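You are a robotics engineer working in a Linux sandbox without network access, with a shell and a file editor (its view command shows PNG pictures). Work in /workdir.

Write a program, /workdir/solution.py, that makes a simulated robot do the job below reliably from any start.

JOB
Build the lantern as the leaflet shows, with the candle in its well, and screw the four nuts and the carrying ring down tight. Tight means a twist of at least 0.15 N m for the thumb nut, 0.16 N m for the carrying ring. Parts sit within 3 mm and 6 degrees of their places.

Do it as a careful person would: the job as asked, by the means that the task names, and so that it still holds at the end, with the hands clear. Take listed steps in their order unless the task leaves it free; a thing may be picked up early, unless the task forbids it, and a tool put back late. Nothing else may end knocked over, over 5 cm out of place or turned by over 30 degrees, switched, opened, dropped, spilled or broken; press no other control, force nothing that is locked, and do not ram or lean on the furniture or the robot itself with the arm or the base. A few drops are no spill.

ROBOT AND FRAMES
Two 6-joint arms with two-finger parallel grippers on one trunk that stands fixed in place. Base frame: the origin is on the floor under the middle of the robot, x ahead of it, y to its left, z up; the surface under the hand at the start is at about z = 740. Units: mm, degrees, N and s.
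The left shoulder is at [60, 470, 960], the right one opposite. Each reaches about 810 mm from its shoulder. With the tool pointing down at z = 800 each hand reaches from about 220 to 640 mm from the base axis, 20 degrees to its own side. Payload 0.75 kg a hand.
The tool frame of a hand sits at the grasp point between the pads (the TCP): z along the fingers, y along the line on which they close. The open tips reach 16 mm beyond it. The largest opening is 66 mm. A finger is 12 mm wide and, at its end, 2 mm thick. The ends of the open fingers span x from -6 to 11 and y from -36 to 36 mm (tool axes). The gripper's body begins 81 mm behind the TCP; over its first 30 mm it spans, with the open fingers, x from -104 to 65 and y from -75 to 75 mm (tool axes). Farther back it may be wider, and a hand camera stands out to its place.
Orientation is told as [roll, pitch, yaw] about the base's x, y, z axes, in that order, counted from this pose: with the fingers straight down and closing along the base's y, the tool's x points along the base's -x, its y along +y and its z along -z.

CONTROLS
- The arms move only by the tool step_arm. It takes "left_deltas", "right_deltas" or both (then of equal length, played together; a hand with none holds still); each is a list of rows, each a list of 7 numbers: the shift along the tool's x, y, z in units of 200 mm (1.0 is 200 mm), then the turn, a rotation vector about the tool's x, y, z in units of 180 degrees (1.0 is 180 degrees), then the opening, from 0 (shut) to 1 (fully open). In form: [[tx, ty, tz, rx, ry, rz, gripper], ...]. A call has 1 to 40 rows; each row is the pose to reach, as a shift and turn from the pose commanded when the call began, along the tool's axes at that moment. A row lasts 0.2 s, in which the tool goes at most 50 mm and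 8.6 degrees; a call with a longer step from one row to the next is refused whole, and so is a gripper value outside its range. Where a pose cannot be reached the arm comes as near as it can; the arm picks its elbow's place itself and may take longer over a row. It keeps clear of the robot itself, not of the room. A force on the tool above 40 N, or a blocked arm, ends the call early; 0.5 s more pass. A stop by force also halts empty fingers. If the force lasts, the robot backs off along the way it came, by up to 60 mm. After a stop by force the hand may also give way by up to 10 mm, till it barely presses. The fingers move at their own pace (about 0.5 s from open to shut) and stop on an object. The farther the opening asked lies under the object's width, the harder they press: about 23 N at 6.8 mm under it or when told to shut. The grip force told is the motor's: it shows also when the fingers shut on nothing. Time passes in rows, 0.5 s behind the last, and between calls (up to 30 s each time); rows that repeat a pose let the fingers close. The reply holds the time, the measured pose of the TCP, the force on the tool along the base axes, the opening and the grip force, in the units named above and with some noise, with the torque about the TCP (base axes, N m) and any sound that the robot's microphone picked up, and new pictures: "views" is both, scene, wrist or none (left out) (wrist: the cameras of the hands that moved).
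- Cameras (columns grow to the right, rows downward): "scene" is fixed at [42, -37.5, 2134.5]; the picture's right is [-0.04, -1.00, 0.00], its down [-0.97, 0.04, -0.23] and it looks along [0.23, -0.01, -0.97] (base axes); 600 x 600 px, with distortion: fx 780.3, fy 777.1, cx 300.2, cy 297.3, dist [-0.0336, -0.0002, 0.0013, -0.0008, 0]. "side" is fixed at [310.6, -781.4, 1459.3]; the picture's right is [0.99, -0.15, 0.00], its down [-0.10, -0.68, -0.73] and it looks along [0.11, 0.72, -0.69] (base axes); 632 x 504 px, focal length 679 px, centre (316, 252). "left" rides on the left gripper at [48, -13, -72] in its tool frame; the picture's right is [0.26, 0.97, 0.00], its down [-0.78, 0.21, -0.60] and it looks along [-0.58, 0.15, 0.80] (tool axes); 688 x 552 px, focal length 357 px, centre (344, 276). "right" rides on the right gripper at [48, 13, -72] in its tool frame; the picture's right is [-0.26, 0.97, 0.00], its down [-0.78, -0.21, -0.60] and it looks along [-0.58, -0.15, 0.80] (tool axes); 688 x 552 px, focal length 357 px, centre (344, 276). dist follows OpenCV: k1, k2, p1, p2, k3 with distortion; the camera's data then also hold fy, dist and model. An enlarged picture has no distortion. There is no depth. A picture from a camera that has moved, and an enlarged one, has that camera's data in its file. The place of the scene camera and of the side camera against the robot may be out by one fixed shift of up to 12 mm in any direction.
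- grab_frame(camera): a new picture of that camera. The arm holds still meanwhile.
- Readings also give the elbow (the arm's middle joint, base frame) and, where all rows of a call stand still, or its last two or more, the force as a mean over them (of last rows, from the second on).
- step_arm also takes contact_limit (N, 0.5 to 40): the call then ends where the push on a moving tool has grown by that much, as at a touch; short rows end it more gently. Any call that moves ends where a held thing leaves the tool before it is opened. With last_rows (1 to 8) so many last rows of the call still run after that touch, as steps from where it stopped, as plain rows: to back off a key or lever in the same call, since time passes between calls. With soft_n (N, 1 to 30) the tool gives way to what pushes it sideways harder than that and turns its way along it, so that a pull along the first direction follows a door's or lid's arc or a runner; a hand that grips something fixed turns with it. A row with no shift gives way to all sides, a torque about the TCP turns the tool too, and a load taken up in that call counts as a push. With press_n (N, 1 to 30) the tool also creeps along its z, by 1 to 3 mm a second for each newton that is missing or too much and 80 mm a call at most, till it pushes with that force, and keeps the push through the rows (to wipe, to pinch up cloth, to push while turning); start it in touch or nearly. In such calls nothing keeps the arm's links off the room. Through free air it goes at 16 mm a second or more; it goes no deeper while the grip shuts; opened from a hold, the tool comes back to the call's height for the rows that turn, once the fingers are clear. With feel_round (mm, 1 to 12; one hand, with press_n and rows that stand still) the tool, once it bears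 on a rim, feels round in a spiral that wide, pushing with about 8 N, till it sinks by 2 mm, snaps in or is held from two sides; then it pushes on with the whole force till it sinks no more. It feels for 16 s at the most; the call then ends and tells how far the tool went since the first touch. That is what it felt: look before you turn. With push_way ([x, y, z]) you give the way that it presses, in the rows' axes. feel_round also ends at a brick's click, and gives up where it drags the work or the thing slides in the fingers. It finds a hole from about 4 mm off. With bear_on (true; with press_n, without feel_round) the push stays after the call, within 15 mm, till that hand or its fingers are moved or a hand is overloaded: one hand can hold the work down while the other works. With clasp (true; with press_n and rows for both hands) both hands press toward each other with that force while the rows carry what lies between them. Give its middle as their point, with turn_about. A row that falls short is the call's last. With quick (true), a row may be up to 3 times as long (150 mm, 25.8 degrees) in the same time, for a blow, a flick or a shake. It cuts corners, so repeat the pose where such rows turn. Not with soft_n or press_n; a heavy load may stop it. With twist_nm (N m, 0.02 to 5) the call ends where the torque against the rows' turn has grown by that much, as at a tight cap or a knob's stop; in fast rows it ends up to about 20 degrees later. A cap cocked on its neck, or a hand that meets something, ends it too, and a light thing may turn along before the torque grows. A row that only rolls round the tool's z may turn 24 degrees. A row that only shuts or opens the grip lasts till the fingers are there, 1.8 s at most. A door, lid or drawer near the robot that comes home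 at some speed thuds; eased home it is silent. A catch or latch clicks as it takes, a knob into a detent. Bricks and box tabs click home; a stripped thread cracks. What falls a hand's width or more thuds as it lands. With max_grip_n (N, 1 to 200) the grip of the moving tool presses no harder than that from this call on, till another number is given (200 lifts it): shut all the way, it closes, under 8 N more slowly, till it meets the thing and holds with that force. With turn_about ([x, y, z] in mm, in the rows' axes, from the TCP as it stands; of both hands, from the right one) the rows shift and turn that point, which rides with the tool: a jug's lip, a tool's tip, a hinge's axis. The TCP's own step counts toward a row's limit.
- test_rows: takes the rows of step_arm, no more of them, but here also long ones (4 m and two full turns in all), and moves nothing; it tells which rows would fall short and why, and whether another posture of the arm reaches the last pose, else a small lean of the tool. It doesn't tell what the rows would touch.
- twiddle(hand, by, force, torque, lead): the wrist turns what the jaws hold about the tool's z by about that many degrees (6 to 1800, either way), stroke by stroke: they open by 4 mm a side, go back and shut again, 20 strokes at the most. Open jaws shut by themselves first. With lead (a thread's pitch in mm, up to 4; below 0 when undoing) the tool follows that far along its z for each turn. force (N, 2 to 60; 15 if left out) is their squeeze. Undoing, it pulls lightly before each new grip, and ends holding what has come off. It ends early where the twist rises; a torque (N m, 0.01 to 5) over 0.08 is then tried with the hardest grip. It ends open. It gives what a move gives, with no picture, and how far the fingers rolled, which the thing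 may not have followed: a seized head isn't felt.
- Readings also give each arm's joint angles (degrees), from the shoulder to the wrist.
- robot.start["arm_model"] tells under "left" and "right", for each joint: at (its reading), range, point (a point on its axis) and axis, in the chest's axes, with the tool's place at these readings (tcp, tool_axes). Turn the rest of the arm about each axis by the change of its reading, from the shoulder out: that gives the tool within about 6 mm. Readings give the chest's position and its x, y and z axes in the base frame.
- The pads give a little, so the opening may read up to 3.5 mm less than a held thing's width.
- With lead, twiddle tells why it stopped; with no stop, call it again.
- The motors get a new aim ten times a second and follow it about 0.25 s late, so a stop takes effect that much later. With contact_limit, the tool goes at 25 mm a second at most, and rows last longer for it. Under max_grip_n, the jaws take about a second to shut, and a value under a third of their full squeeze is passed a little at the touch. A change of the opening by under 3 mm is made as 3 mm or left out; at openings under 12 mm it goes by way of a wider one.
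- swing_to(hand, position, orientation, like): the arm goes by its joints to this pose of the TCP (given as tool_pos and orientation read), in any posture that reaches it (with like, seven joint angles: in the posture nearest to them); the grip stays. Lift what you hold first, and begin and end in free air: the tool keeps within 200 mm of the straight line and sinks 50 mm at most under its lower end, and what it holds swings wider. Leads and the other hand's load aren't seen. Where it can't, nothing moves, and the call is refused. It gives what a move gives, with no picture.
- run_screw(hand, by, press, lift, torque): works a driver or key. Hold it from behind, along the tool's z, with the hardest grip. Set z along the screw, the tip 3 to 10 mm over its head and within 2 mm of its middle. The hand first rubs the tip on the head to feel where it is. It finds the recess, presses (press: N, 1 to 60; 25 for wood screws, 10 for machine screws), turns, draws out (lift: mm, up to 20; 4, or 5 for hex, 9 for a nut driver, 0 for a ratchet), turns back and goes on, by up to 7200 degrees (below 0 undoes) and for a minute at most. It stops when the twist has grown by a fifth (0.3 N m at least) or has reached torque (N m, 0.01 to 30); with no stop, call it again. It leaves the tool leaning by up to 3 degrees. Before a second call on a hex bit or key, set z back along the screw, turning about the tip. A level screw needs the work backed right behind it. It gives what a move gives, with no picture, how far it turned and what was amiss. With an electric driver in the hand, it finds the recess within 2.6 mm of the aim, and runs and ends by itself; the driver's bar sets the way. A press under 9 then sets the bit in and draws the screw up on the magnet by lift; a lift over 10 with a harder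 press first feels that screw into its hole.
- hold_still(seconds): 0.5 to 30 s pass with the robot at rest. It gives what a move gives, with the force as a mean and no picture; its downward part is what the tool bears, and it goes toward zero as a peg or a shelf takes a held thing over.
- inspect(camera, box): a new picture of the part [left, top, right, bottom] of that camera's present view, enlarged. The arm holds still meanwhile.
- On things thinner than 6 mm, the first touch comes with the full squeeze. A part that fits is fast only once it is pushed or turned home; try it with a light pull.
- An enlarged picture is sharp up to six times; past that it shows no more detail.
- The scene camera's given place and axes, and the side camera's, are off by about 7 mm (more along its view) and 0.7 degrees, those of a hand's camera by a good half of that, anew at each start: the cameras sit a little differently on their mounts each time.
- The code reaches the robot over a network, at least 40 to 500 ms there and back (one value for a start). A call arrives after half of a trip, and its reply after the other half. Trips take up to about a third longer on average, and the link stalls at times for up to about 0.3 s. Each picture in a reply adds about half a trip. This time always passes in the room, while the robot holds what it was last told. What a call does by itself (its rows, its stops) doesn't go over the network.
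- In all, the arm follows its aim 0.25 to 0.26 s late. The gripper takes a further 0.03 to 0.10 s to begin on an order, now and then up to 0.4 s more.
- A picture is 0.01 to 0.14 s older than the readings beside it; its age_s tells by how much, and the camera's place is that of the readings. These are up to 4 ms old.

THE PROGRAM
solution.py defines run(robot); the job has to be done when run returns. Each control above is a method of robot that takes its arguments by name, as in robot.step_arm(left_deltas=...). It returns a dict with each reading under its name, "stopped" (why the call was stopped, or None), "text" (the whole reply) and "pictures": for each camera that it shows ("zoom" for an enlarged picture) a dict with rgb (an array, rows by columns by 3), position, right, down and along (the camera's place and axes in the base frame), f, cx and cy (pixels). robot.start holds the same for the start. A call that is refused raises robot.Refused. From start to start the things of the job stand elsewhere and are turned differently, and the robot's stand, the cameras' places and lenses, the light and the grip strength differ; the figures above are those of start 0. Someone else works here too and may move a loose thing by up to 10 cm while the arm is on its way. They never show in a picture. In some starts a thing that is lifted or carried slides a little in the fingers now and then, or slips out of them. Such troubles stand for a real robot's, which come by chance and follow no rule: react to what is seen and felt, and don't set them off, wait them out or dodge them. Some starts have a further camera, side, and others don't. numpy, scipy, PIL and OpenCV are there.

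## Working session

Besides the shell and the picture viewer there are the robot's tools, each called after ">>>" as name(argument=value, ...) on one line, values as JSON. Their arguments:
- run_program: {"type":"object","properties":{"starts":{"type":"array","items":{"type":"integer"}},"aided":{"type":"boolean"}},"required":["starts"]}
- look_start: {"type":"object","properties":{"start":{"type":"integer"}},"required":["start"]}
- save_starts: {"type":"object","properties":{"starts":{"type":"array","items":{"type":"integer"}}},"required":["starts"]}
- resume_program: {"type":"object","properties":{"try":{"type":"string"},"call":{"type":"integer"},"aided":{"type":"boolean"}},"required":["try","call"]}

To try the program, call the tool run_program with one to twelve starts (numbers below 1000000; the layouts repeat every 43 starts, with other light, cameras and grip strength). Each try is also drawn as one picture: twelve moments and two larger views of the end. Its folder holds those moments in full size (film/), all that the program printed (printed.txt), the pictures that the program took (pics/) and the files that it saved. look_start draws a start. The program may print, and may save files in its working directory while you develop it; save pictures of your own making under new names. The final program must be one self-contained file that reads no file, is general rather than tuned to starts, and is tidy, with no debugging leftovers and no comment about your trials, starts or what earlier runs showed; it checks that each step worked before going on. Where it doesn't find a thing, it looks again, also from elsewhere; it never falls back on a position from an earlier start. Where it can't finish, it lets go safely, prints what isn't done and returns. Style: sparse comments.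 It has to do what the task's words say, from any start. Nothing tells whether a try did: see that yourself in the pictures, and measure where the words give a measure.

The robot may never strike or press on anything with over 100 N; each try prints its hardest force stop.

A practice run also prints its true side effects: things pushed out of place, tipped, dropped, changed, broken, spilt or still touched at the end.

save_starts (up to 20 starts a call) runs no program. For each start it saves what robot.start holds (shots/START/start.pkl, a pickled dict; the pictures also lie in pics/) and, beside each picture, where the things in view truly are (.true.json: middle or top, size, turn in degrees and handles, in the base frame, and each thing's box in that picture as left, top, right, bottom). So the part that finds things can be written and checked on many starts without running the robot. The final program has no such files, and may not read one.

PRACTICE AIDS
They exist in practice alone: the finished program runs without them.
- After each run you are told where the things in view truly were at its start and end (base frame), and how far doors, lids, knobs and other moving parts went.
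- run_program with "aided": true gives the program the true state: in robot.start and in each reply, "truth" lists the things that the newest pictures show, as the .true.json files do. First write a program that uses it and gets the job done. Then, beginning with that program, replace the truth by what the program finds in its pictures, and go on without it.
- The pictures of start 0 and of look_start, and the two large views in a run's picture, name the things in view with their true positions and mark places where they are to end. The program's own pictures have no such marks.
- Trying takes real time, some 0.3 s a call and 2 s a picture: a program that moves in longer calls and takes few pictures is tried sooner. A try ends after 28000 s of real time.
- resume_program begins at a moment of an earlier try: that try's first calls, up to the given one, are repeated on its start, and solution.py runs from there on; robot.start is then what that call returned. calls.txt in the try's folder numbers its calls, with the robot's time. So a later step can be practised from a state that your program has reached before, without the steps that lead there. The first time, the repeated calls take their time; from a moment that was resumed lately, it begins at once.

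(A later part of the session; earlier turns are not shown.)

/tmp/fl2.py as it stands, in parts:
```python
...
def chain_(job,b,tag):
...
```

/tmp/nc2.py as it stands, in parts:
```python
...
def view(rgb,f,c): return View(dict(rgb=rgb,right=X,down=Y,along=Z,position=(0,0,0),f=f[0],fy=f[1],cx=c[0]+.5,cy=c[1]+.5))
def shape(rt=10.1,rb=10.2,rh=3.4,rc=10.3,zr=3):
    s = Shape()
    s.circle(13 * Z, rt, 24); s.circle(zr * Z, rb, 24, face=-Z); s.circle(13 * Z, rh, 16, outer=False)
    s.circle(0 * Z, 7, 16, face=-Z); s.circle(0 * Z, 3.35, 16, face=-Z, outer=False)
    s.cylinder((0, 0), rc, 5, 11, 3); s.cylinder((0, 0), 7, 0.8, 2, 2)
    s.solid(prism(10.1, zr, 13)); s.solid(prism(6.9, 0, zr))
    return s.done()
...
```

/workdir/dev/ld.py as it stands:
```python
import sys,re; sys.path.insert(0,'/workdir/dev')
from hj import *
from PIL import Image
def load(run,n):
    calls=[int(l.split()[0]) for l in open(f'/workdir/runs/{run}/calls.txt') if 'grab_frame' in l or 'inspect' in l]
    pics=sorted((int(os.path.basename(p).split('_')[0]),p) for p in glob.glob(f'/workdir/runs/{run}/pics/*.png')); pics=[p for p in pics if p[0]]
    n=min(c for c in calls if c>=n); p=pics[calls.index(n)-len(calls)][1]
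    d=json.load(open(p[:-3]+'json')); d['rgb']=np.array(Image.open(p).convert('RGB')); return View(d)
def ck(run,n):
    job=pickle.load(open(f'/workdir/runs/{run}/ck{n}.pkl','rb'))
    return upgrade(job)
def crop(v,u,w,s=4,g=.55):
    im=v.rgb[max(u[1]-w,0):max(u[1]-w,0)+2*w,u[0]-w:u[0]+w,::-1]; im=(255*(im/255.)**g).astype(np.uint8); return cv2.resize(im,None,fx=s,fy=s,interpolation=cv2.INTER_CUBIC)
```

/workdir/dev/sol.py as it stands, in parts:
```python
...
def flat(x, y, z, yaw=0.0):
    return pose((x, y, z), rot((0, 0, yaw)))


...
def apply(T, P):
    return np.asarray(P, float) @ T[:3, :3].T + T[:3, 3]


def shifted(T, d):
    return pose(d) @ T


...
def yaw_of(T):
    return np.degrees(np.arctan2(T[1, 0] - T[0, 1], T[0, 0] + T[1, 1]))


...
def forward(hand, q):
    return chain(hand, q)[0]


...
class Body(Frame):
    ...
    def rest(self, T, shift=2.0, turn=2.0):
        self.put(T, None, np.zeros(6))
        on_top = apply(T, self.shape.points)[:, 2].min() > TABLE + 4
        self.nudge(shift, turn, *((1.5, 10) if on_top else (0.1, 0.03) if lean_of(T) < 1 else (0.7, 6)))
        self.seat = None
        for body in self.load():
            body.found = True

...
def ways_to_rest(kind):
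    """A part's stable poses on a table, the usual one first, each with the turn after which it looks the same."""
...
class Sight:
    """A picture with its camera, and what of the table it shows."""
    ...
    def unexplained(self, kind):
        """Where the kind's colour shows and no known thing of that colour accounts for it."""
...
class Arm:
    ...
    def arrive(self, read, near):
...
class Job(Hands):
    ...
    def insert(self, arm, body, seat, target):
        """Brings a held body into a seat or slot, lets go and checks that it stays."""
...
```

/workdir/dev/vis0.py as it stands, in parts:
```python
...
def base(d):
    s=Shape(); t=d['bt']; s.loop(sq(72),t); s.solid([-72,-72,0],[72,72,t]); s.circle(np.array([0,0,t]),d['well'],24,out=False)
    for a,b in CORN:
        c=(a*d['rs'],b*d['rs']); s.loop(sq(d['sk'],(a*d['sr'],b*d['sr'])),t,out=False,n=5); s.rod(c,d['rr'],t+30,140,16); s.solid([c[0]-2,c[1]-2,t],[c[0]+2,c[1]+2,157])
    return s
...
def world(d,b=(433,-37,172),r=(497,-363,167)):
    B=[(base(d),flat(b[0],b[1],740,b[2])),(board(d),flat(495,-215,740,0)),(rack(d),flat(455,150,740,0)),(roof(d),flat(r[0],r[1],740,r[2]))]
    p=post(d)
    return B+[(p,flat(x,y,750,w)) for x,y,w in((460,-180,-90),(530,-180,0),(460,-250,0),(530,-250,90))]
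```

View /workdir/view/a.png

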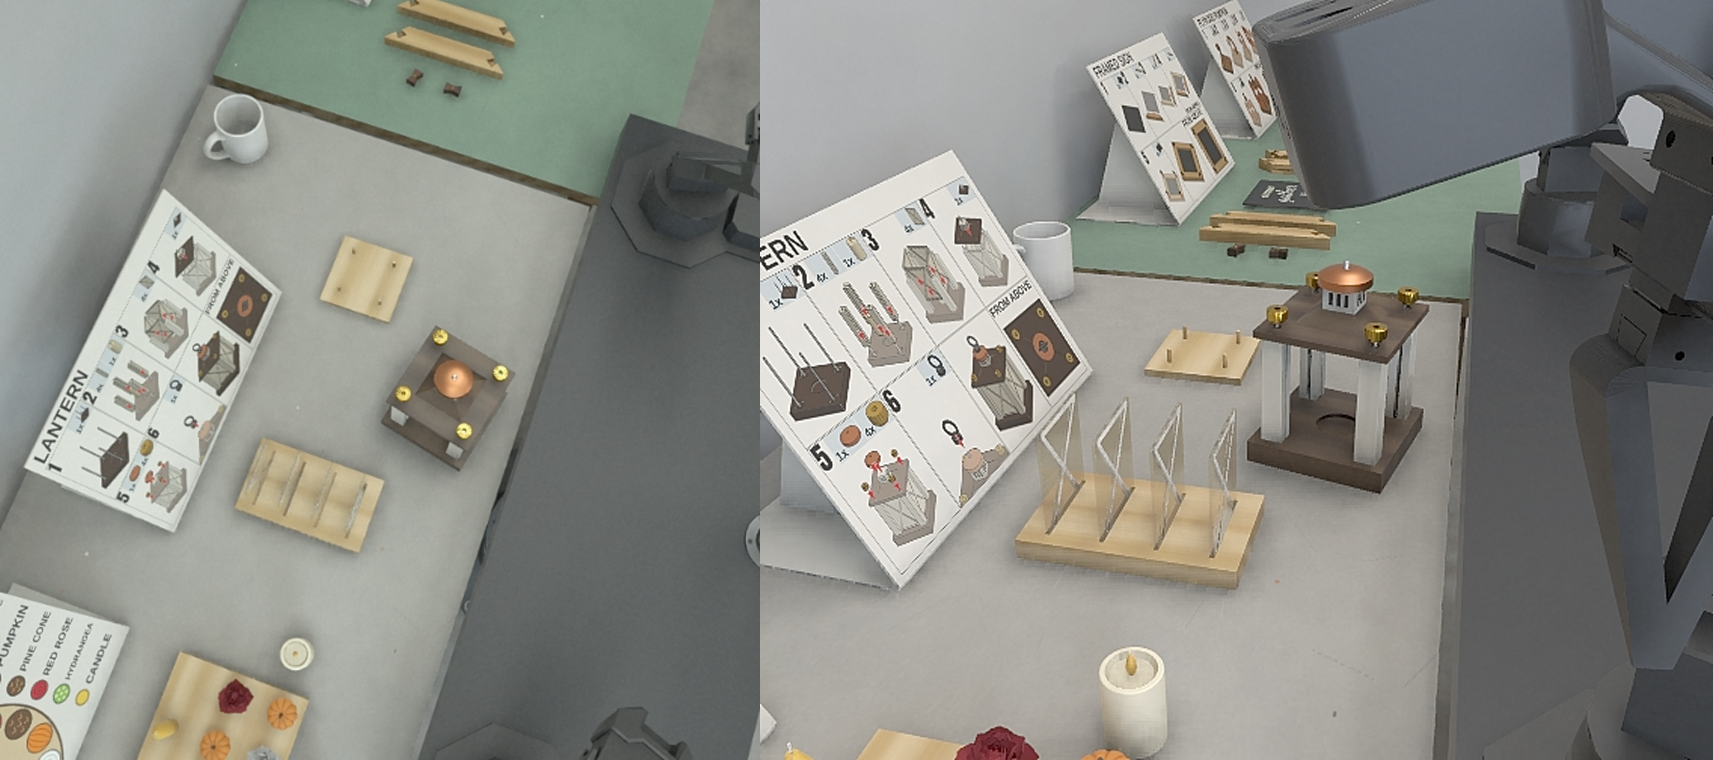

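```bash
cd /workdir; for r in runs/02[67]_* runs/03[12]_*; do n=$(grep -c "left the tool" $r/log.txt); [ $n -gt 0 ] && { echo "== $r"; grep -n "left the tool\|PLAN\|DISCOVER .* True" $r/log.txt | grep -B1 -A1 "left the tool" | cut -c1-170 | sed 's/^[0-9]*: *//; s/; the commanded.*//; s/spot.*to/to/' | grep -v "^--"; }; done; cat > /tmp/rg.py <<'EOF'
import sys; sys.path.insert(0,'/tmp')
from fl2 import *
job=ck('033_start12',max(int(p.split('ck')[-1][:-4]) for p in glob.glob('/workdir/runs/033_start12/ck*')))
b=job.world.one('ring'); W=ways_to_rest('ring'); print(job.base.p,yaw_of(job.base.T))
for yaw in range(0,360,45):
    T=flat(270,-132,TABLE,yaw)@shifted(W[0][0],-apply(W[0][0],b.shape.middle)*(1,1,0)); b.rest(T)
    gap=abs(apply(inv(job.base.T)@T,b.shape.points)[:,:2]).max(1).min()-72
    chain_(job,b,f'{yaw} gap {gap:.0f}')
EOF
python3 /tmp/rg.py
```

```text
== runs/027_start19
PLAN ring right cost 2.9 tilt 2/2 camz 0.03 w24 to [378.0, -431.0, 754.0]
! stopped in row 3 (right hand): the held thing left the tool
DISCOVER ring True [312.0, -291.0, 749.0] ring:0.89/114
PLAN ring right cost 14.1 tilt 22/78 camz 0.98 w24 to [304.0, -135.0, 943.0]
! heard: thud | stopped in row 7 (right hand): the held thing left the tool
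DISCOVER ring True [364.0, -370.0, 748.0] ring:0.90/113
== runs/031_start17
PLAN cowl left cost 1.4 tilt 12/12 camz 0.21 w54 to [320.0, -27.0, 923.0]
! stopped in row 1 (left hand): the held thing left the tool
DISCOVER cowl True [551.0, 326.0, 748.0] cowl:1.00/63
PLAN nut right cost 8.3 tilt 39/39 camz 0.63 w20.5 to [368.0, 10.0, 893.0]
! stopped in row 4 (left hand): the held thing left the tool
PLAN ring right cost 12.2 tilt 39/65 camz 0.91 w24 to [323.0, -8.0, 943.0]
== runs/031_start22
PLAN cowl left cost 1.3 tilt 0/0 camz -0.00 w54 to [274.0, -30.0, 923.0]
! heard: thud | stopped in row 13 (left hand): the held thing left the tool
DISCOVER cowl True [302.0, 111.0, 748.0] cowl:0.97/61
PLAN nut right cost 0.6 tilt 0/0 camz -0.00 w20.5 to [329.0, 5.0, 893.0]
! stopped in row 4 (left hand): the held thing left the tool
! stopped in row 4 (left hand): the held thing left the tool
! stopped in row 1 (left hand): the held thing left the tool
PLAN nut right cost 0.5 tilt 0/0 camz -0.00 w20.5 to [233.0, 35.0, 893.0]
! stopped in row 4 (left hand): the held thing left the tool
PLAN ring right cost 16.8 tilt 26/78 camz 0.98 w24 to [288.0, -0.0, 943.0]
== runs/032_start38
PLAN nut right cost 0.0 tilt 0/0 camz 0.00 w20.5 to [362.0, -59.0, 893.0]
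! heard: thud | stopped in row 7 (right hand): the held thing left the tool
DISCOVER nut True [370.0, -236.0, 746.0] nut:0.36/28! nut:1.00/41
== runs/032_start40
PLAN nut right cost 3.6 tilt 22/22 camz 0.38 w20.5 to [261.0, -160.0, 893.0]
! heard: thud | stopped in row 7 (right hand): the held thing left the tool
DISCOVER nut True [251.0, -242.0, 747.0] nut:0.50/24! nut:0.94/32
== runs/032_start7
PLAN nut left cost 3.2 tilt 12/22 camz 0.37 w20.5 to [456.0, 93.0, 893.0]
! stopped in row 4 (left hand): the held thing left the tool
PLAN nut right cost 4.1 tilt 12/12 camz -0.21 w20.5 to [316.0, 85.0, 893.0]
! stopped in row 4 (left hand): the held thing left the tool
! stopped in row 4 (left hand): the held thing left the tool
! stopped in row 4 (left hand): the held thing left the tool
PLAN nut right cost 1.8 tilt 12/12 camz -0.21 w20.5 to [369.0, 8.0, 893.0]
[304.8  -47.69 740.16] -12.519706199091939
0 gap -7 [r c9 31/31 camz 0.5 [-14.0, -0.0, 33.0] -> [313.0, -245.0, 754.0] lean 104] SEAT c12 39/65 camz 0.9 3s
45 gap -4 [r c12 31/31 camz 0.5 [11.0, 1.0, 38.0] -> [310.0, -256.0, 754.0] lean 104] SEAT c13 49/55 camz 0.8 3s
90 gap -0 [r c18 39/39 camz -0.6 [0.0, 4.0, 43.0] -> [310.0, -256.0, 754.0] lean 104] SEAT c13 49/55 camz 0.8 3s
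135 gap -4 [r c13 31/31 camz 0.5 [-11.0, 1.0, 38.0] -> [343.0, -275.0, 754.0] lean 104] SEAT c12 39/65 camz 0.9 5s
180 gap -5 [r c6 34/34 camz 0.6 [-0.0, -3.0, 9.0] -> [303.0, -255.0, 754.0] lean 104] SEAT c12 26/78 camz 1.0 3s
225 gap -2 [r c12 39/39 camz 0.6 [14.0, -0.0, 33.0] -> [315.0, -255.0, 754.0] lean 104] SEAT c12 26/78 camz 1.0 3s
270 gap 2 [r c11 31/31 camz 0.5 [6.0, 2.0, 42.0] -> [296.0, -222.0, 754.0] lean 104] SEAT c14 26/78 camz 1.0 5s
315 gap -7 [r c9 31/31 camz 0.5 [-6.0, 2.0, 42.0] -> [285.0, -273.0, 754.0] lean 104] SEAT c12 39/65 camz 0.9 3s
```

```bash
cd /workdir; cat > /tmp/mk.py <<'EOF'
import sys; sys.path.insert(0,'/workdir/dev')
from ld import *
def last_ck(run,n): return max(c for c in (int(p.split('ck')[-1][:-4]) for p in glob.glob(f'/workdir/runs/{run}/ck*')) if c<=n)
def hand_sight(run,n,h):
    job=ck(run,last_ck(run,n)); arm=[a for a in job.arms if a.hand[0]==h][0]; v=load(run,n)
    for a in job.arms:
        if a is not arm: a.arrive(forward(a.hand,PARKED),PARKED)
    arm.arrive(v.told@inv(arm.mount),arm.q); arm.gap=38
    return job,Sight(job.world,v,arm.camera)
if __name__=='__main__':
  ims=[]
  for run,n,h,kind in (('033_start12',657,'r','ring'),('033_start12',678,'r','ring'),('033_start1',363,'r','nut'),('033_start21',676,'r','nut')):
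    job,s=hand_sight(run,n,h); im=(255*(s.view.rgb[...,::-1]/255.)**.7).astype(np.uint8); m=s.unexplained(kind)>0
    e=cv2.morphologyEx(m.astype(np.uint8),cv2.MORPH_GRADIENT,np.ones((2,2)))>0; im[e]=(255,0,255); ims.append(im[:400])
  cv2.imwrite('view/a.png',np.vstack([np.hstack(ims[:2]),np.hstack(ims[2:])]))
EOF
python3 /tmp/mk.py
```

```text
(no output)
```

View /workdir/view/a.png

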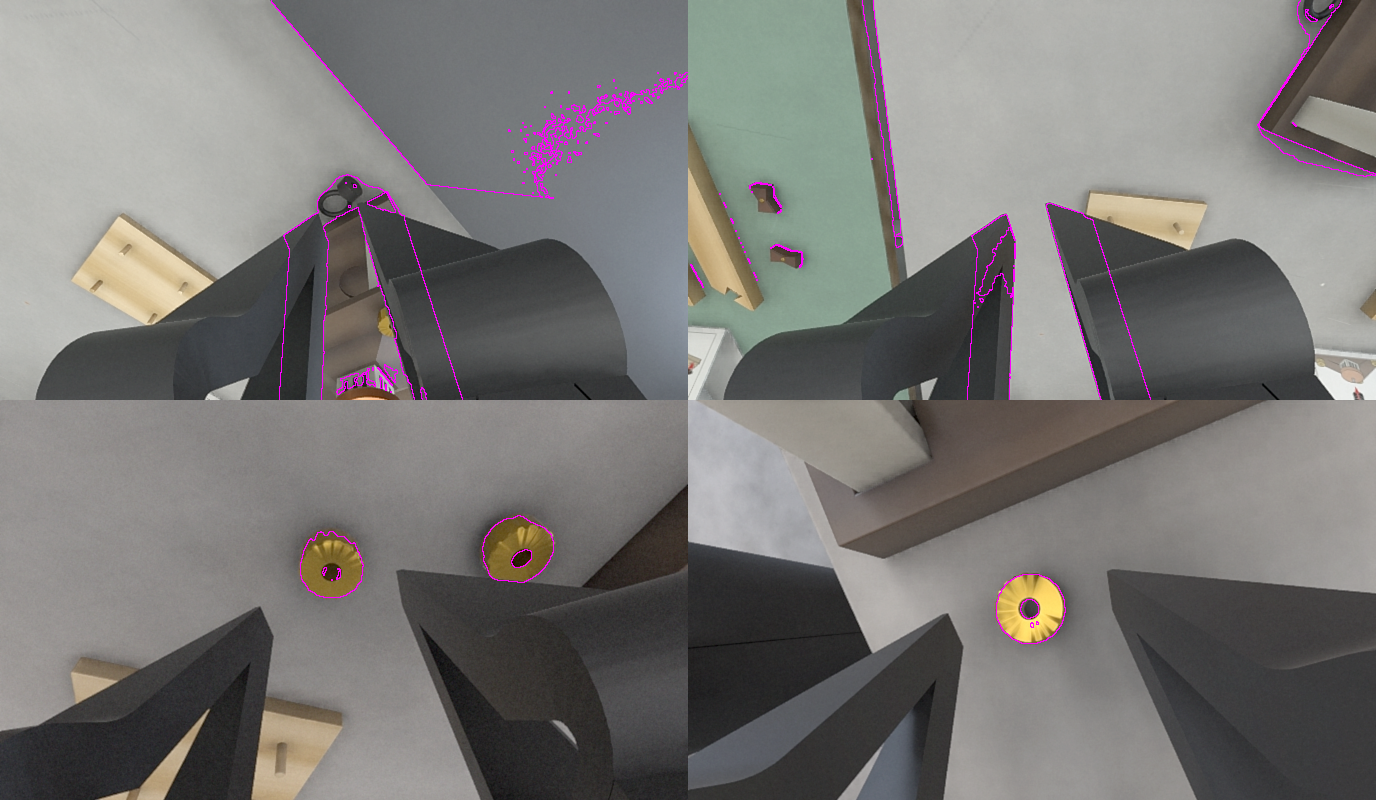

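```bash
cd /workdir; wc -l dev/src/*; cat dev/build.sh; cat dev/src/10_geom.py dev/src/20_shapes.py
```

```text
   146 dev/src/10_geom.py
   286 dev/src/20_shapes.py
   162 dev/src/30_view.py
   337 dev/src/40_world.py
   194 dev/src/45_find.py
   241 dev/src/50_arm.py
   232 dev/src/60_plan.py
   243 dev/src/70_hands.py
   543 dev/src/80_job.py
  2384 total
#!/bin/bash
cat /workdir/dev/src/*.py > /workdir/dev/sol.py
from functools import cache
from itertools import product

import cv2
import numpy as np
from scipy.optimize import linear_sum_assignment
from scipy.spatial import ConvexHull
from scipy.spatial.transform import Rotation

X, Y, Z = np.eye(3)
SIDE = {"left": -1, "right": 1}
TOOL_DOWN = np.diag([-1.0, 1.0, -1.0])
CORNERS = [(1, 1), (-1, 1), (-1, -1), (1, -1)]
UPPER, FORE, HAND = float(np.hypot(60, 300)), 300.0, 199.75
MAX_GAP, TIP, TABLE = 66.0, 17.3, 740.0
PAD = np.array([2.0, 0, TIP - 2])
rng = np.random.default_rng(0)


class Trouble(Exception):
    """A step did not work out."""


# ---------------------------------------------------------------- geometry

def norm(v):
    return np.linalg.norm(v, axis=-1)


def unit(v):
    v = np.asarray(v, float)
    return v / (norm(v)[..., None] + 1e-12)


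def rot(v):
    return cv2.Rodrigues(np.radians(np.asarray(v, float)))[0]


def rotvec(R):
    return np.degrees(Rotation.from_matrix(R[:3, :3]).as_rotvec())


def pose(p=(0, 0, 0), R=None):
    T = np.eye(4)
    T[:3, 3] = p
    if R is not None:
        T[:3, :3] = R
    return T


def flat(x, y, z, yaw=0.0):
    return pose((x, y, z), rot((0, 0, yaw)))


def inv(T):
    return pose(-T[:3, :3].T @ T[:3, 3], T[:3, :3].T)


def apply(T, P):
    return np.asarray(P, float) @ T[:3, :3].T + T[:3, 3]


def shifted(T, d):
    return pose(d) @ T


def turned(T, turn, about):
    return pose(about) @ pose(R=rot(turn)) @ pose(-np.asarray(about)) @ T


def twist(x):
    return pose(x[:3], rot(x[3:]))


def untwist(T):
    return np.r_[T[:3, 3], rotvec(T)]


def yaw_of(T):
    return np.degrees(np.arctan2(T[1, 0] - T[0, 1], T[0, 0] + T[1, 1]))


def lean_of(T):
    return np.degrees(np.arccos(np.clip(T[..., 2, 2], -1, 1)))


def wrap(a, period=360):
    return (a + period / 2) % period - period / 2


def heading(deg):
    return np.array([np.cos(np.radians(deg)), np.sin(np.radians(deg)), 0.0])


def skew(v):
    return np.array([[0, -v[2], v[1]], [v[2], 0, -v[0]], [-v[1], v[0], 0]])


def adjoint(T):
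    A = np.zeros((6, 6))
    A[:3, :3] = A[3:, 3:] = T[:3, :3]
    A[:3, 3:] = np.radians(skew(T[:3, 3]) @ T[:3, :3])
    return A


def shoulder(hand):
    return np.array([60.0, -470.0 * SIDE[hand], 960.0])


def chain(hand, q):
    """The tool's pose, and each joint's axis and a point on it."""
    s, start = SIDE[hand], shoulder(hand)
    R1 = rot((0, 0, s * q[0]))
    R2 = R1 @ rot((0, q[1], 0))
    R3 = R2 @ rot((0, q[2], 0))
    R4 = R3 @ rot((0, 0, s * q[3]))
    R5 = R4 @ rot((0, q[4], 0))
    elbow = start + R2 @ (60, 0, 300)
    wrist = elbow + FORE * R3[:, 2]
    axes = np.array([s * Z, R1[:, 1], R1[:, 1], s * R3[:, 2], R4[:, 1], s * R5[:, 2]])
    points = np.array([start, start, elbow, wrist, wrist, wrist])
    return pose(wrist + HAND * R5[:, 2], R5 @ rot((0, 0, s * q[5]))), axes, points


def forward(hand, q):
    return chain(hand, q)[0]


def inverse(hand, T, near=None):
    """Joint angles for one pose or many, with the elbow up; near chooses between the two wrist postures."""
    s = SIDE[hand]
    w = T[..., :3, 3] - HAND * T[..., :3, 2] - shoulder(hand)
    turn = np.arctan2(w[..., 1], w[..., 0])
    bend = np.arccos(np.clip((norm(w) ** 2 - UPPER ** 2 - FORE ** 2) / (2 * UPPER * FORE), -1, 1))
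    lift = np.arctan2(norm(w[..., :2]), w[..., 2]) - np.arctan2(FORE * np.sin(bend), UPPER + FORE * np.cos(bend))
    across = np.stack([-np.sin(turn), np.cos(turn), 0 * turn], -1)
    along = np.stack([np.cos(turn) * np.sin(lift + bend), np.sin(turn) * np.sin(lift + bend), np.cos(lift + bend)], -1)
    M = np.stack([np.cross(across, along), across, along], -2) @ T[..., :3, :3]
    crook = np.arctan2(60, 300)
    q = np.degrees(np.stack([s * turn, lift - crook, bend + crook, s * np.arctan2(M[..., 1, 2], M[..., 0, 2]),
                             np.arccos(np.clip(M[..., 2, 2], -1, 1)), s * np.arctan2(M[..., 2, 1], -M[..., 2, 0])], -1))
    if near is not None:
        other = np.r_[q[:3], wrap(q[3] + 180), -q[4], wrap(q[5] + 180)]
        if abs(wrap(other - near)).sum() < abs(wrap(q - near)).sum():
            return other
    return q


# ---------------------------------------------------------------- shapes

def box(lo, hi):
    return np.array([(x, y, z) for x in (lo[0], hi[0]) for y in (lo[1], hi[1]) for z in (lo[2], hi[2])], float)


def prism(radius, z0, z1, at=(0, 0), top=None, sides=10):
    ring = np.array([heading(a) for a in np.arange(sides) * 360 / sides])
    return np.vstack([ring * radius + (*at, z0), ring * (top or radius) + (*at, z1)])


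def square(half, at=(0, 0), depth=None):
    return [(at[0] + a * half, at[1] + b * (depth or half)) for a, b in ((-1, -1), (1, -1), (1, 1), (-1, 1))]


class Solid:
    """A convex hull."""

    def __init__(self, points):
        self.points = np.asarray(points, float)
        planes = np.unique(ConvexHull(self.points).equations.round(6), axis=0)
        self.normals, self.offsets = planes[:, :3], -planes[:, 3]
        self.middle = (self.points.min(0) + self.points.max(0)) / 2
        self.radius = norm(self.points - self.middle).max()

    def hides(self, P, eye, grow=-0.15):
        ray = unit(eye - P)
        rate, room = ray @ self.normals.T, self.offsets + grow - P @ self.normals.T
        t = room / np.where(abs(rate) < 1e-9, 1e-9, rate)
        enter = np.maximum(np.where(rate <= -1e-9, t, -1e9).max(1), 0.8)
        return enter < np.minimum(np.where(rate > -1e-9, t, 1e9).min(1), norm(eye - P))

    def distance(self, P):
        return (P @ self.normals.T - self.offsets).max(-1)

    @cache
    def skin(self, step):
        """Points on the surface, about step apart."""
        found = [self.points]
        for corners in self.points[ConvexHull(self.points).simplices]:
            n = int(norm(corners - corners[[1, 2, 0]]).max() * 1.3 / step) + 1
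            a, b = np.tril_indices(n + 1)
            found.append(np.stack([n - a, a - b, b], 1) @ corners / n)
        P = np.vstack(found)
        first = np.unique(np.round(P / step) @ (1, 1e3, 1e6), return_index=True)[1]
        return P[np.union1d(first, range(len(self.points)))]


class Shape:
    """A part as its creases, the outlines of its round pieces, and convex solids."""

    def __init__(self):
        self.creases, self.rounds, self.solids = [], [], []
        self.groups, self.clear = 0, False

    def line(self, a, b, face, other=None, step=4.0):
        a, b = np.array(a, float), np.array(b, float)
        n = max(2, round(norm(b - a) / step))
        for t in (np.arange(n) + 0.5) / n:
            self.creases.append([*a + (b - a) * t, *unit(b - a), *face, *(face if other is None else other), self.groups])
        self.groups += 1

    def loop(self, corners, z, face=Z, outer=True, step=4.0):
        for a, b in zip(corners, corners[1:] + corners[:1]):
            out = unit((b[1] - a[1], a[0] - b[0], 0))
            self.line((*a, z), (*b, z), out if face is None else face, out if outer else None, step)

    def circle(self, at, radius, n, face=Z, outer=True):
        for k in range(n):
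            out = heading(k * 360 / n)
            first = out if face is None else face
            self.creases.append([*at + radius * out, *np.cross(Z, out), *first, *(out if outer else first),
                                 self.groups + 4 * k // n])
        self.groups += 4

    def cylinder(self, at, radius, z0, z1, n):
        self.rounds += [[*at, z, *Z, radius, self.groups] for z in np.linspace(z0, z1, n)]
        self.groups += 2

    def hoop(self, middle, radius, tube, n):
        outs = [np.array([h[0], 0, h[1]]) for h in map(heading, np.arange(n) * 360 / n)]
        for k, out in enumerate(outs):
            self.rounds.append([*middle + radius * out, *np.cross(Y, out), tube, self.groups + 2 * (4 * k // n)])
        self.groups += 8
        for a, b in zip(outs[::4], outs[4::4] + outs[:1]):
            self.solid([middle + c * (radius + r) + y * Y for c in (a, b) for r in (-2, 2) for y in (-2, 2)])

    def block(self, lo, hi, step=4.0, foot=True):
        corners = [(lo[0], lo[1]), (hi[0], lo[1]), (hi[0], hi[1]), (lo[0], hi[1])]
        self.loop(corners, hi[2], step=step)
        if foot:
            self.loop(corners, lo[2], face=-Z, step=2 * step)
        self.solid(box(lo, hi))

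    def solid(self, points):
        self.solids.append(Solid(points))

    def done(self):
        self.creases = np.array(self.creases).reshape(-1, 13)
        self.rounds = np.array(self.rounds).reshape(-1, 8)
        self.points = np.vstack([s.points for s in self.solids])
        self.middle = (self.points.min(0) + self.points.max(0)) / 2
        self.skin, self.hull = (np.vstack([s.skin(step) for s in self.solids]) for step in (3, 16))
        return self

    def outline(self, eye):
        """Edge points, their directions and their edge numbers, as seen from eye."""
        c = self.creases
        ray = unit(eye - c[:, :3])
        c = c[np.maximum((ray * c[:, 6:9]).sum(1), (ray * c[:, 9:12]).sum(1)) > (0.0 if self.clear else 0.08)]
        P, G, group = [c[:, :3]], [c[:, 3:6]], [c[:, 12]]
        r = self.rounds
        ray = eye - r[:, :3]
        ray -= (ray * r[:, 3:6]).sum(1, keepdims=True) * r[:, 3:6]
        cos = r[:, 6:7] / (norm(ray)[:, None] + 1e-9)
        ok = cos[:, 0] < 0.8
        r, ray, cos = r[ok], unit(ray[ok]), cos[ok]
        for k, side in enumerate((1, -1)):
            P.append(r[:, :3] + r[:, 6:7] * (cos * ray + side * np.sqrt(1 - cos ** 2) * np.cross(r[:, 3:6], ray)))
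            G.append(r[:, 3:6])
            group.append(r[:, 7] + k)
        P, G, group = np.vstack(P), np.vstack(G), np.concatenate(group).astype(int)
        ok = norm(np.cross(unit(eye - P), G)) > (0.04 if self.clear else 0.12)
        return P[ok], G[ok], group[ok]


def base_shape():
    s = Shape()
    s.block((-72, -72, 0), (72, 72, 24))
    s.circle(24 * Z, 23.4, 24, outer=False)
    for a, b in CORNERS:
        at = (50 * a, 50 * b)
        s.loop(square(11.7, at), 24, outer=False, step=5)
        s.cylinder(at, 2.75, 45, 140, 16)
        s.cylinder(at, 2.9, 149, 153, 3)
        s.solid(prism(2.7, 24, 157, at, sides=6))
    return s.done()


def post_shape():
    s = Shape()
    w, g, k = 10.87, 2.05, 6.2
    s.loop([(-w, -w), (w, -w), (w, -g), (k, -g), (k, g), (w, g), (w, w), (g, w), (g, k), (-g, k), (-g, w), (-w, w)],
           120, step=2.5)
    s.circle(120 * Z, 3.45, 12, outer=False)
    s.loop(square(w), 0, face=-Z, step=3)
    for a, b in CORNERS:
        s.line((a * w, b * w, 0), (a * w, b * w, 120), a * X, b * Y, step=6)
    for a in (-g, g):
        s.line((w, a, 0), (w, a, 120), X, step=10)
        s.line((a, w, 0), (a, w, 120), Y, step=10)
    s.solid(box((-w, -w, 0), (w, w, 120)))
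    return s.done()


def board_shape():
    s = Shape()
    s.block((-59.8, -59.8, 0), (59.8, 59.8, 10))
    for a, b in CORNERS:
        s.solid(prism(2.5, 10, 36, (35 * a, 35 * b), sides=4))
    return s.done()


def rack_shape():
    s = Shape()
    s.block((-99.8, -57.9, 0), (99.8, 57.9, 20))
    return s.done()


def roof_shape():
    s = Shape()
    s.block((-68, -68, 0), (68, 68, 8))
    for a, b in CORNERS:
        s.circle(np.array([50 * a, 50 * b, 8.0]), 3.85, 12, outer=False)
    s.block((-16.9, -16.9, 8), (16.9, 16.9, 43.9), step=3, foot=False)
    s.solid(np.vstack([box((-34, -34, 7), (34, 34, 8)), box((-16, -16, 8), (16, 16, 17))]))
    s.cylinder((0, 0), 3.05, 48, 65, 6)
    s.solid(prism(3, 44, 68, sides=6))
    return s.done()


def pane_shape():
    s = Shape()
    s.clear = True
    rim = [(43.5, 2), (43.5, 85), (43.5, 111.6), (41.5, 113.6), (20, 113.6)]
    rim = [(41.5, 0)] + rim + [(-x, z) for x, z in rim[::-1]] + [(-41.5, 0)]
    for face in (Y, -Y):
        def bar(x0, z0, x1, z1):
            s.line((x0, 1.55 * face[1], z0), (x1, 1.55 * face[1], z1), face, step=6)
        for up in (1, -1):
            bar(-31, 56.8 + up * 50.8, 31, 56.8 + up * 50.8)
            for a in (1, -1):
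                bar(a * 2.45, 56.8, a * 37.4, 56.8 + up * 50.8)
                bar(0, 56.8 + up * 3.55, a * 32.5, 56.8 + up * 50.8)
        for (x0, z0), (x1, z1) in zip(rim, rim[1:] + rim[:1]):
            out = unit((z1 - z0, 0, x0 - x1))
            s.line((x0, 1.5 * face[1], z0), (x1, 1.5 * face[1], z1), unit(30 * face + out), out, 3 if z0 + z1 > 180 else 5)
    for a in (1, -1):
        s.line((a * 43.5, -1.2, 111.6), (a * 43.5, 1.2, 111.6), unit((a, 0, 1)), step=0.4)
        s.line((a * 41.5, -1.2, 113.6), (a * 41.5, 1.2, 113.6), Z, step=0.6)
    s.solid(box((-43.5, -1.5, 0), (43.5, 1.5, 113.6)))
    return s.done()


def nut_shape():
    s = Shape()
    s.circle(13 * Z, 10.1, 24)
    s.circle(3 * Z, 10.2, 24, face=-Z)
    s.circle(13 * Z, 3.4, 16, outer=False)
    s.circle(0 * Z, 7, 16, face=-Z)
    s.circle(0 * Z, 3.35, 16, face=-Z, outer=False)
    s.cylinder((0, 0), 10.3, 5, 11, 3)
    s.cylinder((0, 0), 7, 0.8, 2, 2)
    s.solid(prism(10.1, 3, 13))
    s.solid(prism(6.9, 0, 3))
    return s.done()


def cowl_shape():
    s = Shape()
    s.circle(9 * Z, 27, 36)
    s.circle(0 * Z, 27, 36, face=-Z)
    s.circle(16 * Z, 3.75, 12, outer=False)
    s.solid(np.vstack([prism(26.8, 0, 9), prism(5, 9, 16)]))
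    return s.done()


def candle_shape():
    s = Shape()
    s.circle(61.5 * Z, 21.8, 32)
    s.circle(62 * Z, 18, 24, outer=False)
    s.circle(0 * Z, 22, 32, face=-Z)
    s.cylinder((0, 0), 22, 6, 56, 10)
    s.solid(prism(21.6, 0, 61.8))
    s.solid(prism(3, 60, 76, sides=4))
    return s.done()


def ring_shape():
    s = Shape()
    s.circle(10.8 * Z, 11.9, 28)
    s.circle(0 * Z, 11.9, 28, face=-Z)
    s.circle(0 * Z, 3.35, 8, face=-Z, outer=False)
    s.cylinder((0, 0), 11.9, 2, 9, 4)
    s.solid(np.vstack([prism(11.8, 0, 10.8), prism(3, 11, 13.5)]))
    s.hoop(28.7 * Z, 15, 2.9, 40)
    return s.done()


def leaflet_shape():
    s = Shape()
    up, face = np.array([151.5, 0, 262.4]), np.array([-0.866, 0, 0.5])
    corners = [214 * Y, -214 * Y, up - 214 * Y, up + 214 * Y]
    for a, b in zip(corners, corners[1:] + corners[:1]):
        s.line(a, b, face, step=12)
    s.solid([c - depth * face for c in corners for depth in (0, 3)])
    return s.done()


def fingertips_shape(gap):
    s = Shape()
    for side in (1, -1):
        for edge in (((9.6, 0.1, 17.3), (-2.3, -0.1, 17.0)), ((-2.3, -0.1, 17.0), (-17.0, 3.9, -25)),
                     ((7.4, 2.3, 17.3), (13.1, 13.4, -10))):
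            s.line(*((np.array(edge) + gap / 2 * Y) * (1, side, 1)), unit((1, 0, -1)), step=2)
    s.solid(box((-1, -1, 0), (1, 1, 1)))
    s.clear = True
    return s.done()


def finger_solid(side):
    levels = ((TIP, -2.5, 9.8, 0, 2.3), (-38, -22, 24, 3, 24), (-52, -27, 27, 4, 26), (-81, -19, 19, 5, 26))
    return Solid([(x, side * y, z) for z, x0, x1, y0, y1 in levels for x in (x0, x1) for y in (y0, y1)])


SHAPES = {"base": base_shape(), "post": post_shape(), "board": board_shape(), "rack": rack_shape(),
          "roof": roof_shape(), "pane": pane_shape(), "nut": nut_shape(), "cowl": cowl_shape(),
          "candle": candle_shape(), "ring": ring_shape(), "leaflet": leaflet_shape()}
FINGERS = {side: finger_solid(side) for side in (1, -1)}
PALM = [Solid(box((-20, -76, -106), (30, 76, -81))), Solid(box((-119, -22, -140), (25, 22, -94))),
        Solid(box((-32, -32, -225), (32, 32, -100)))]
LENS = Solid(box((20, -26, -96), (65, 26, -74)))
LIMB = Solid(box((-30, -30, -20), (30, 30, 320)))
PLATFORM = Solid(box((-400, -640, 700), (168, 640, 836)))
```

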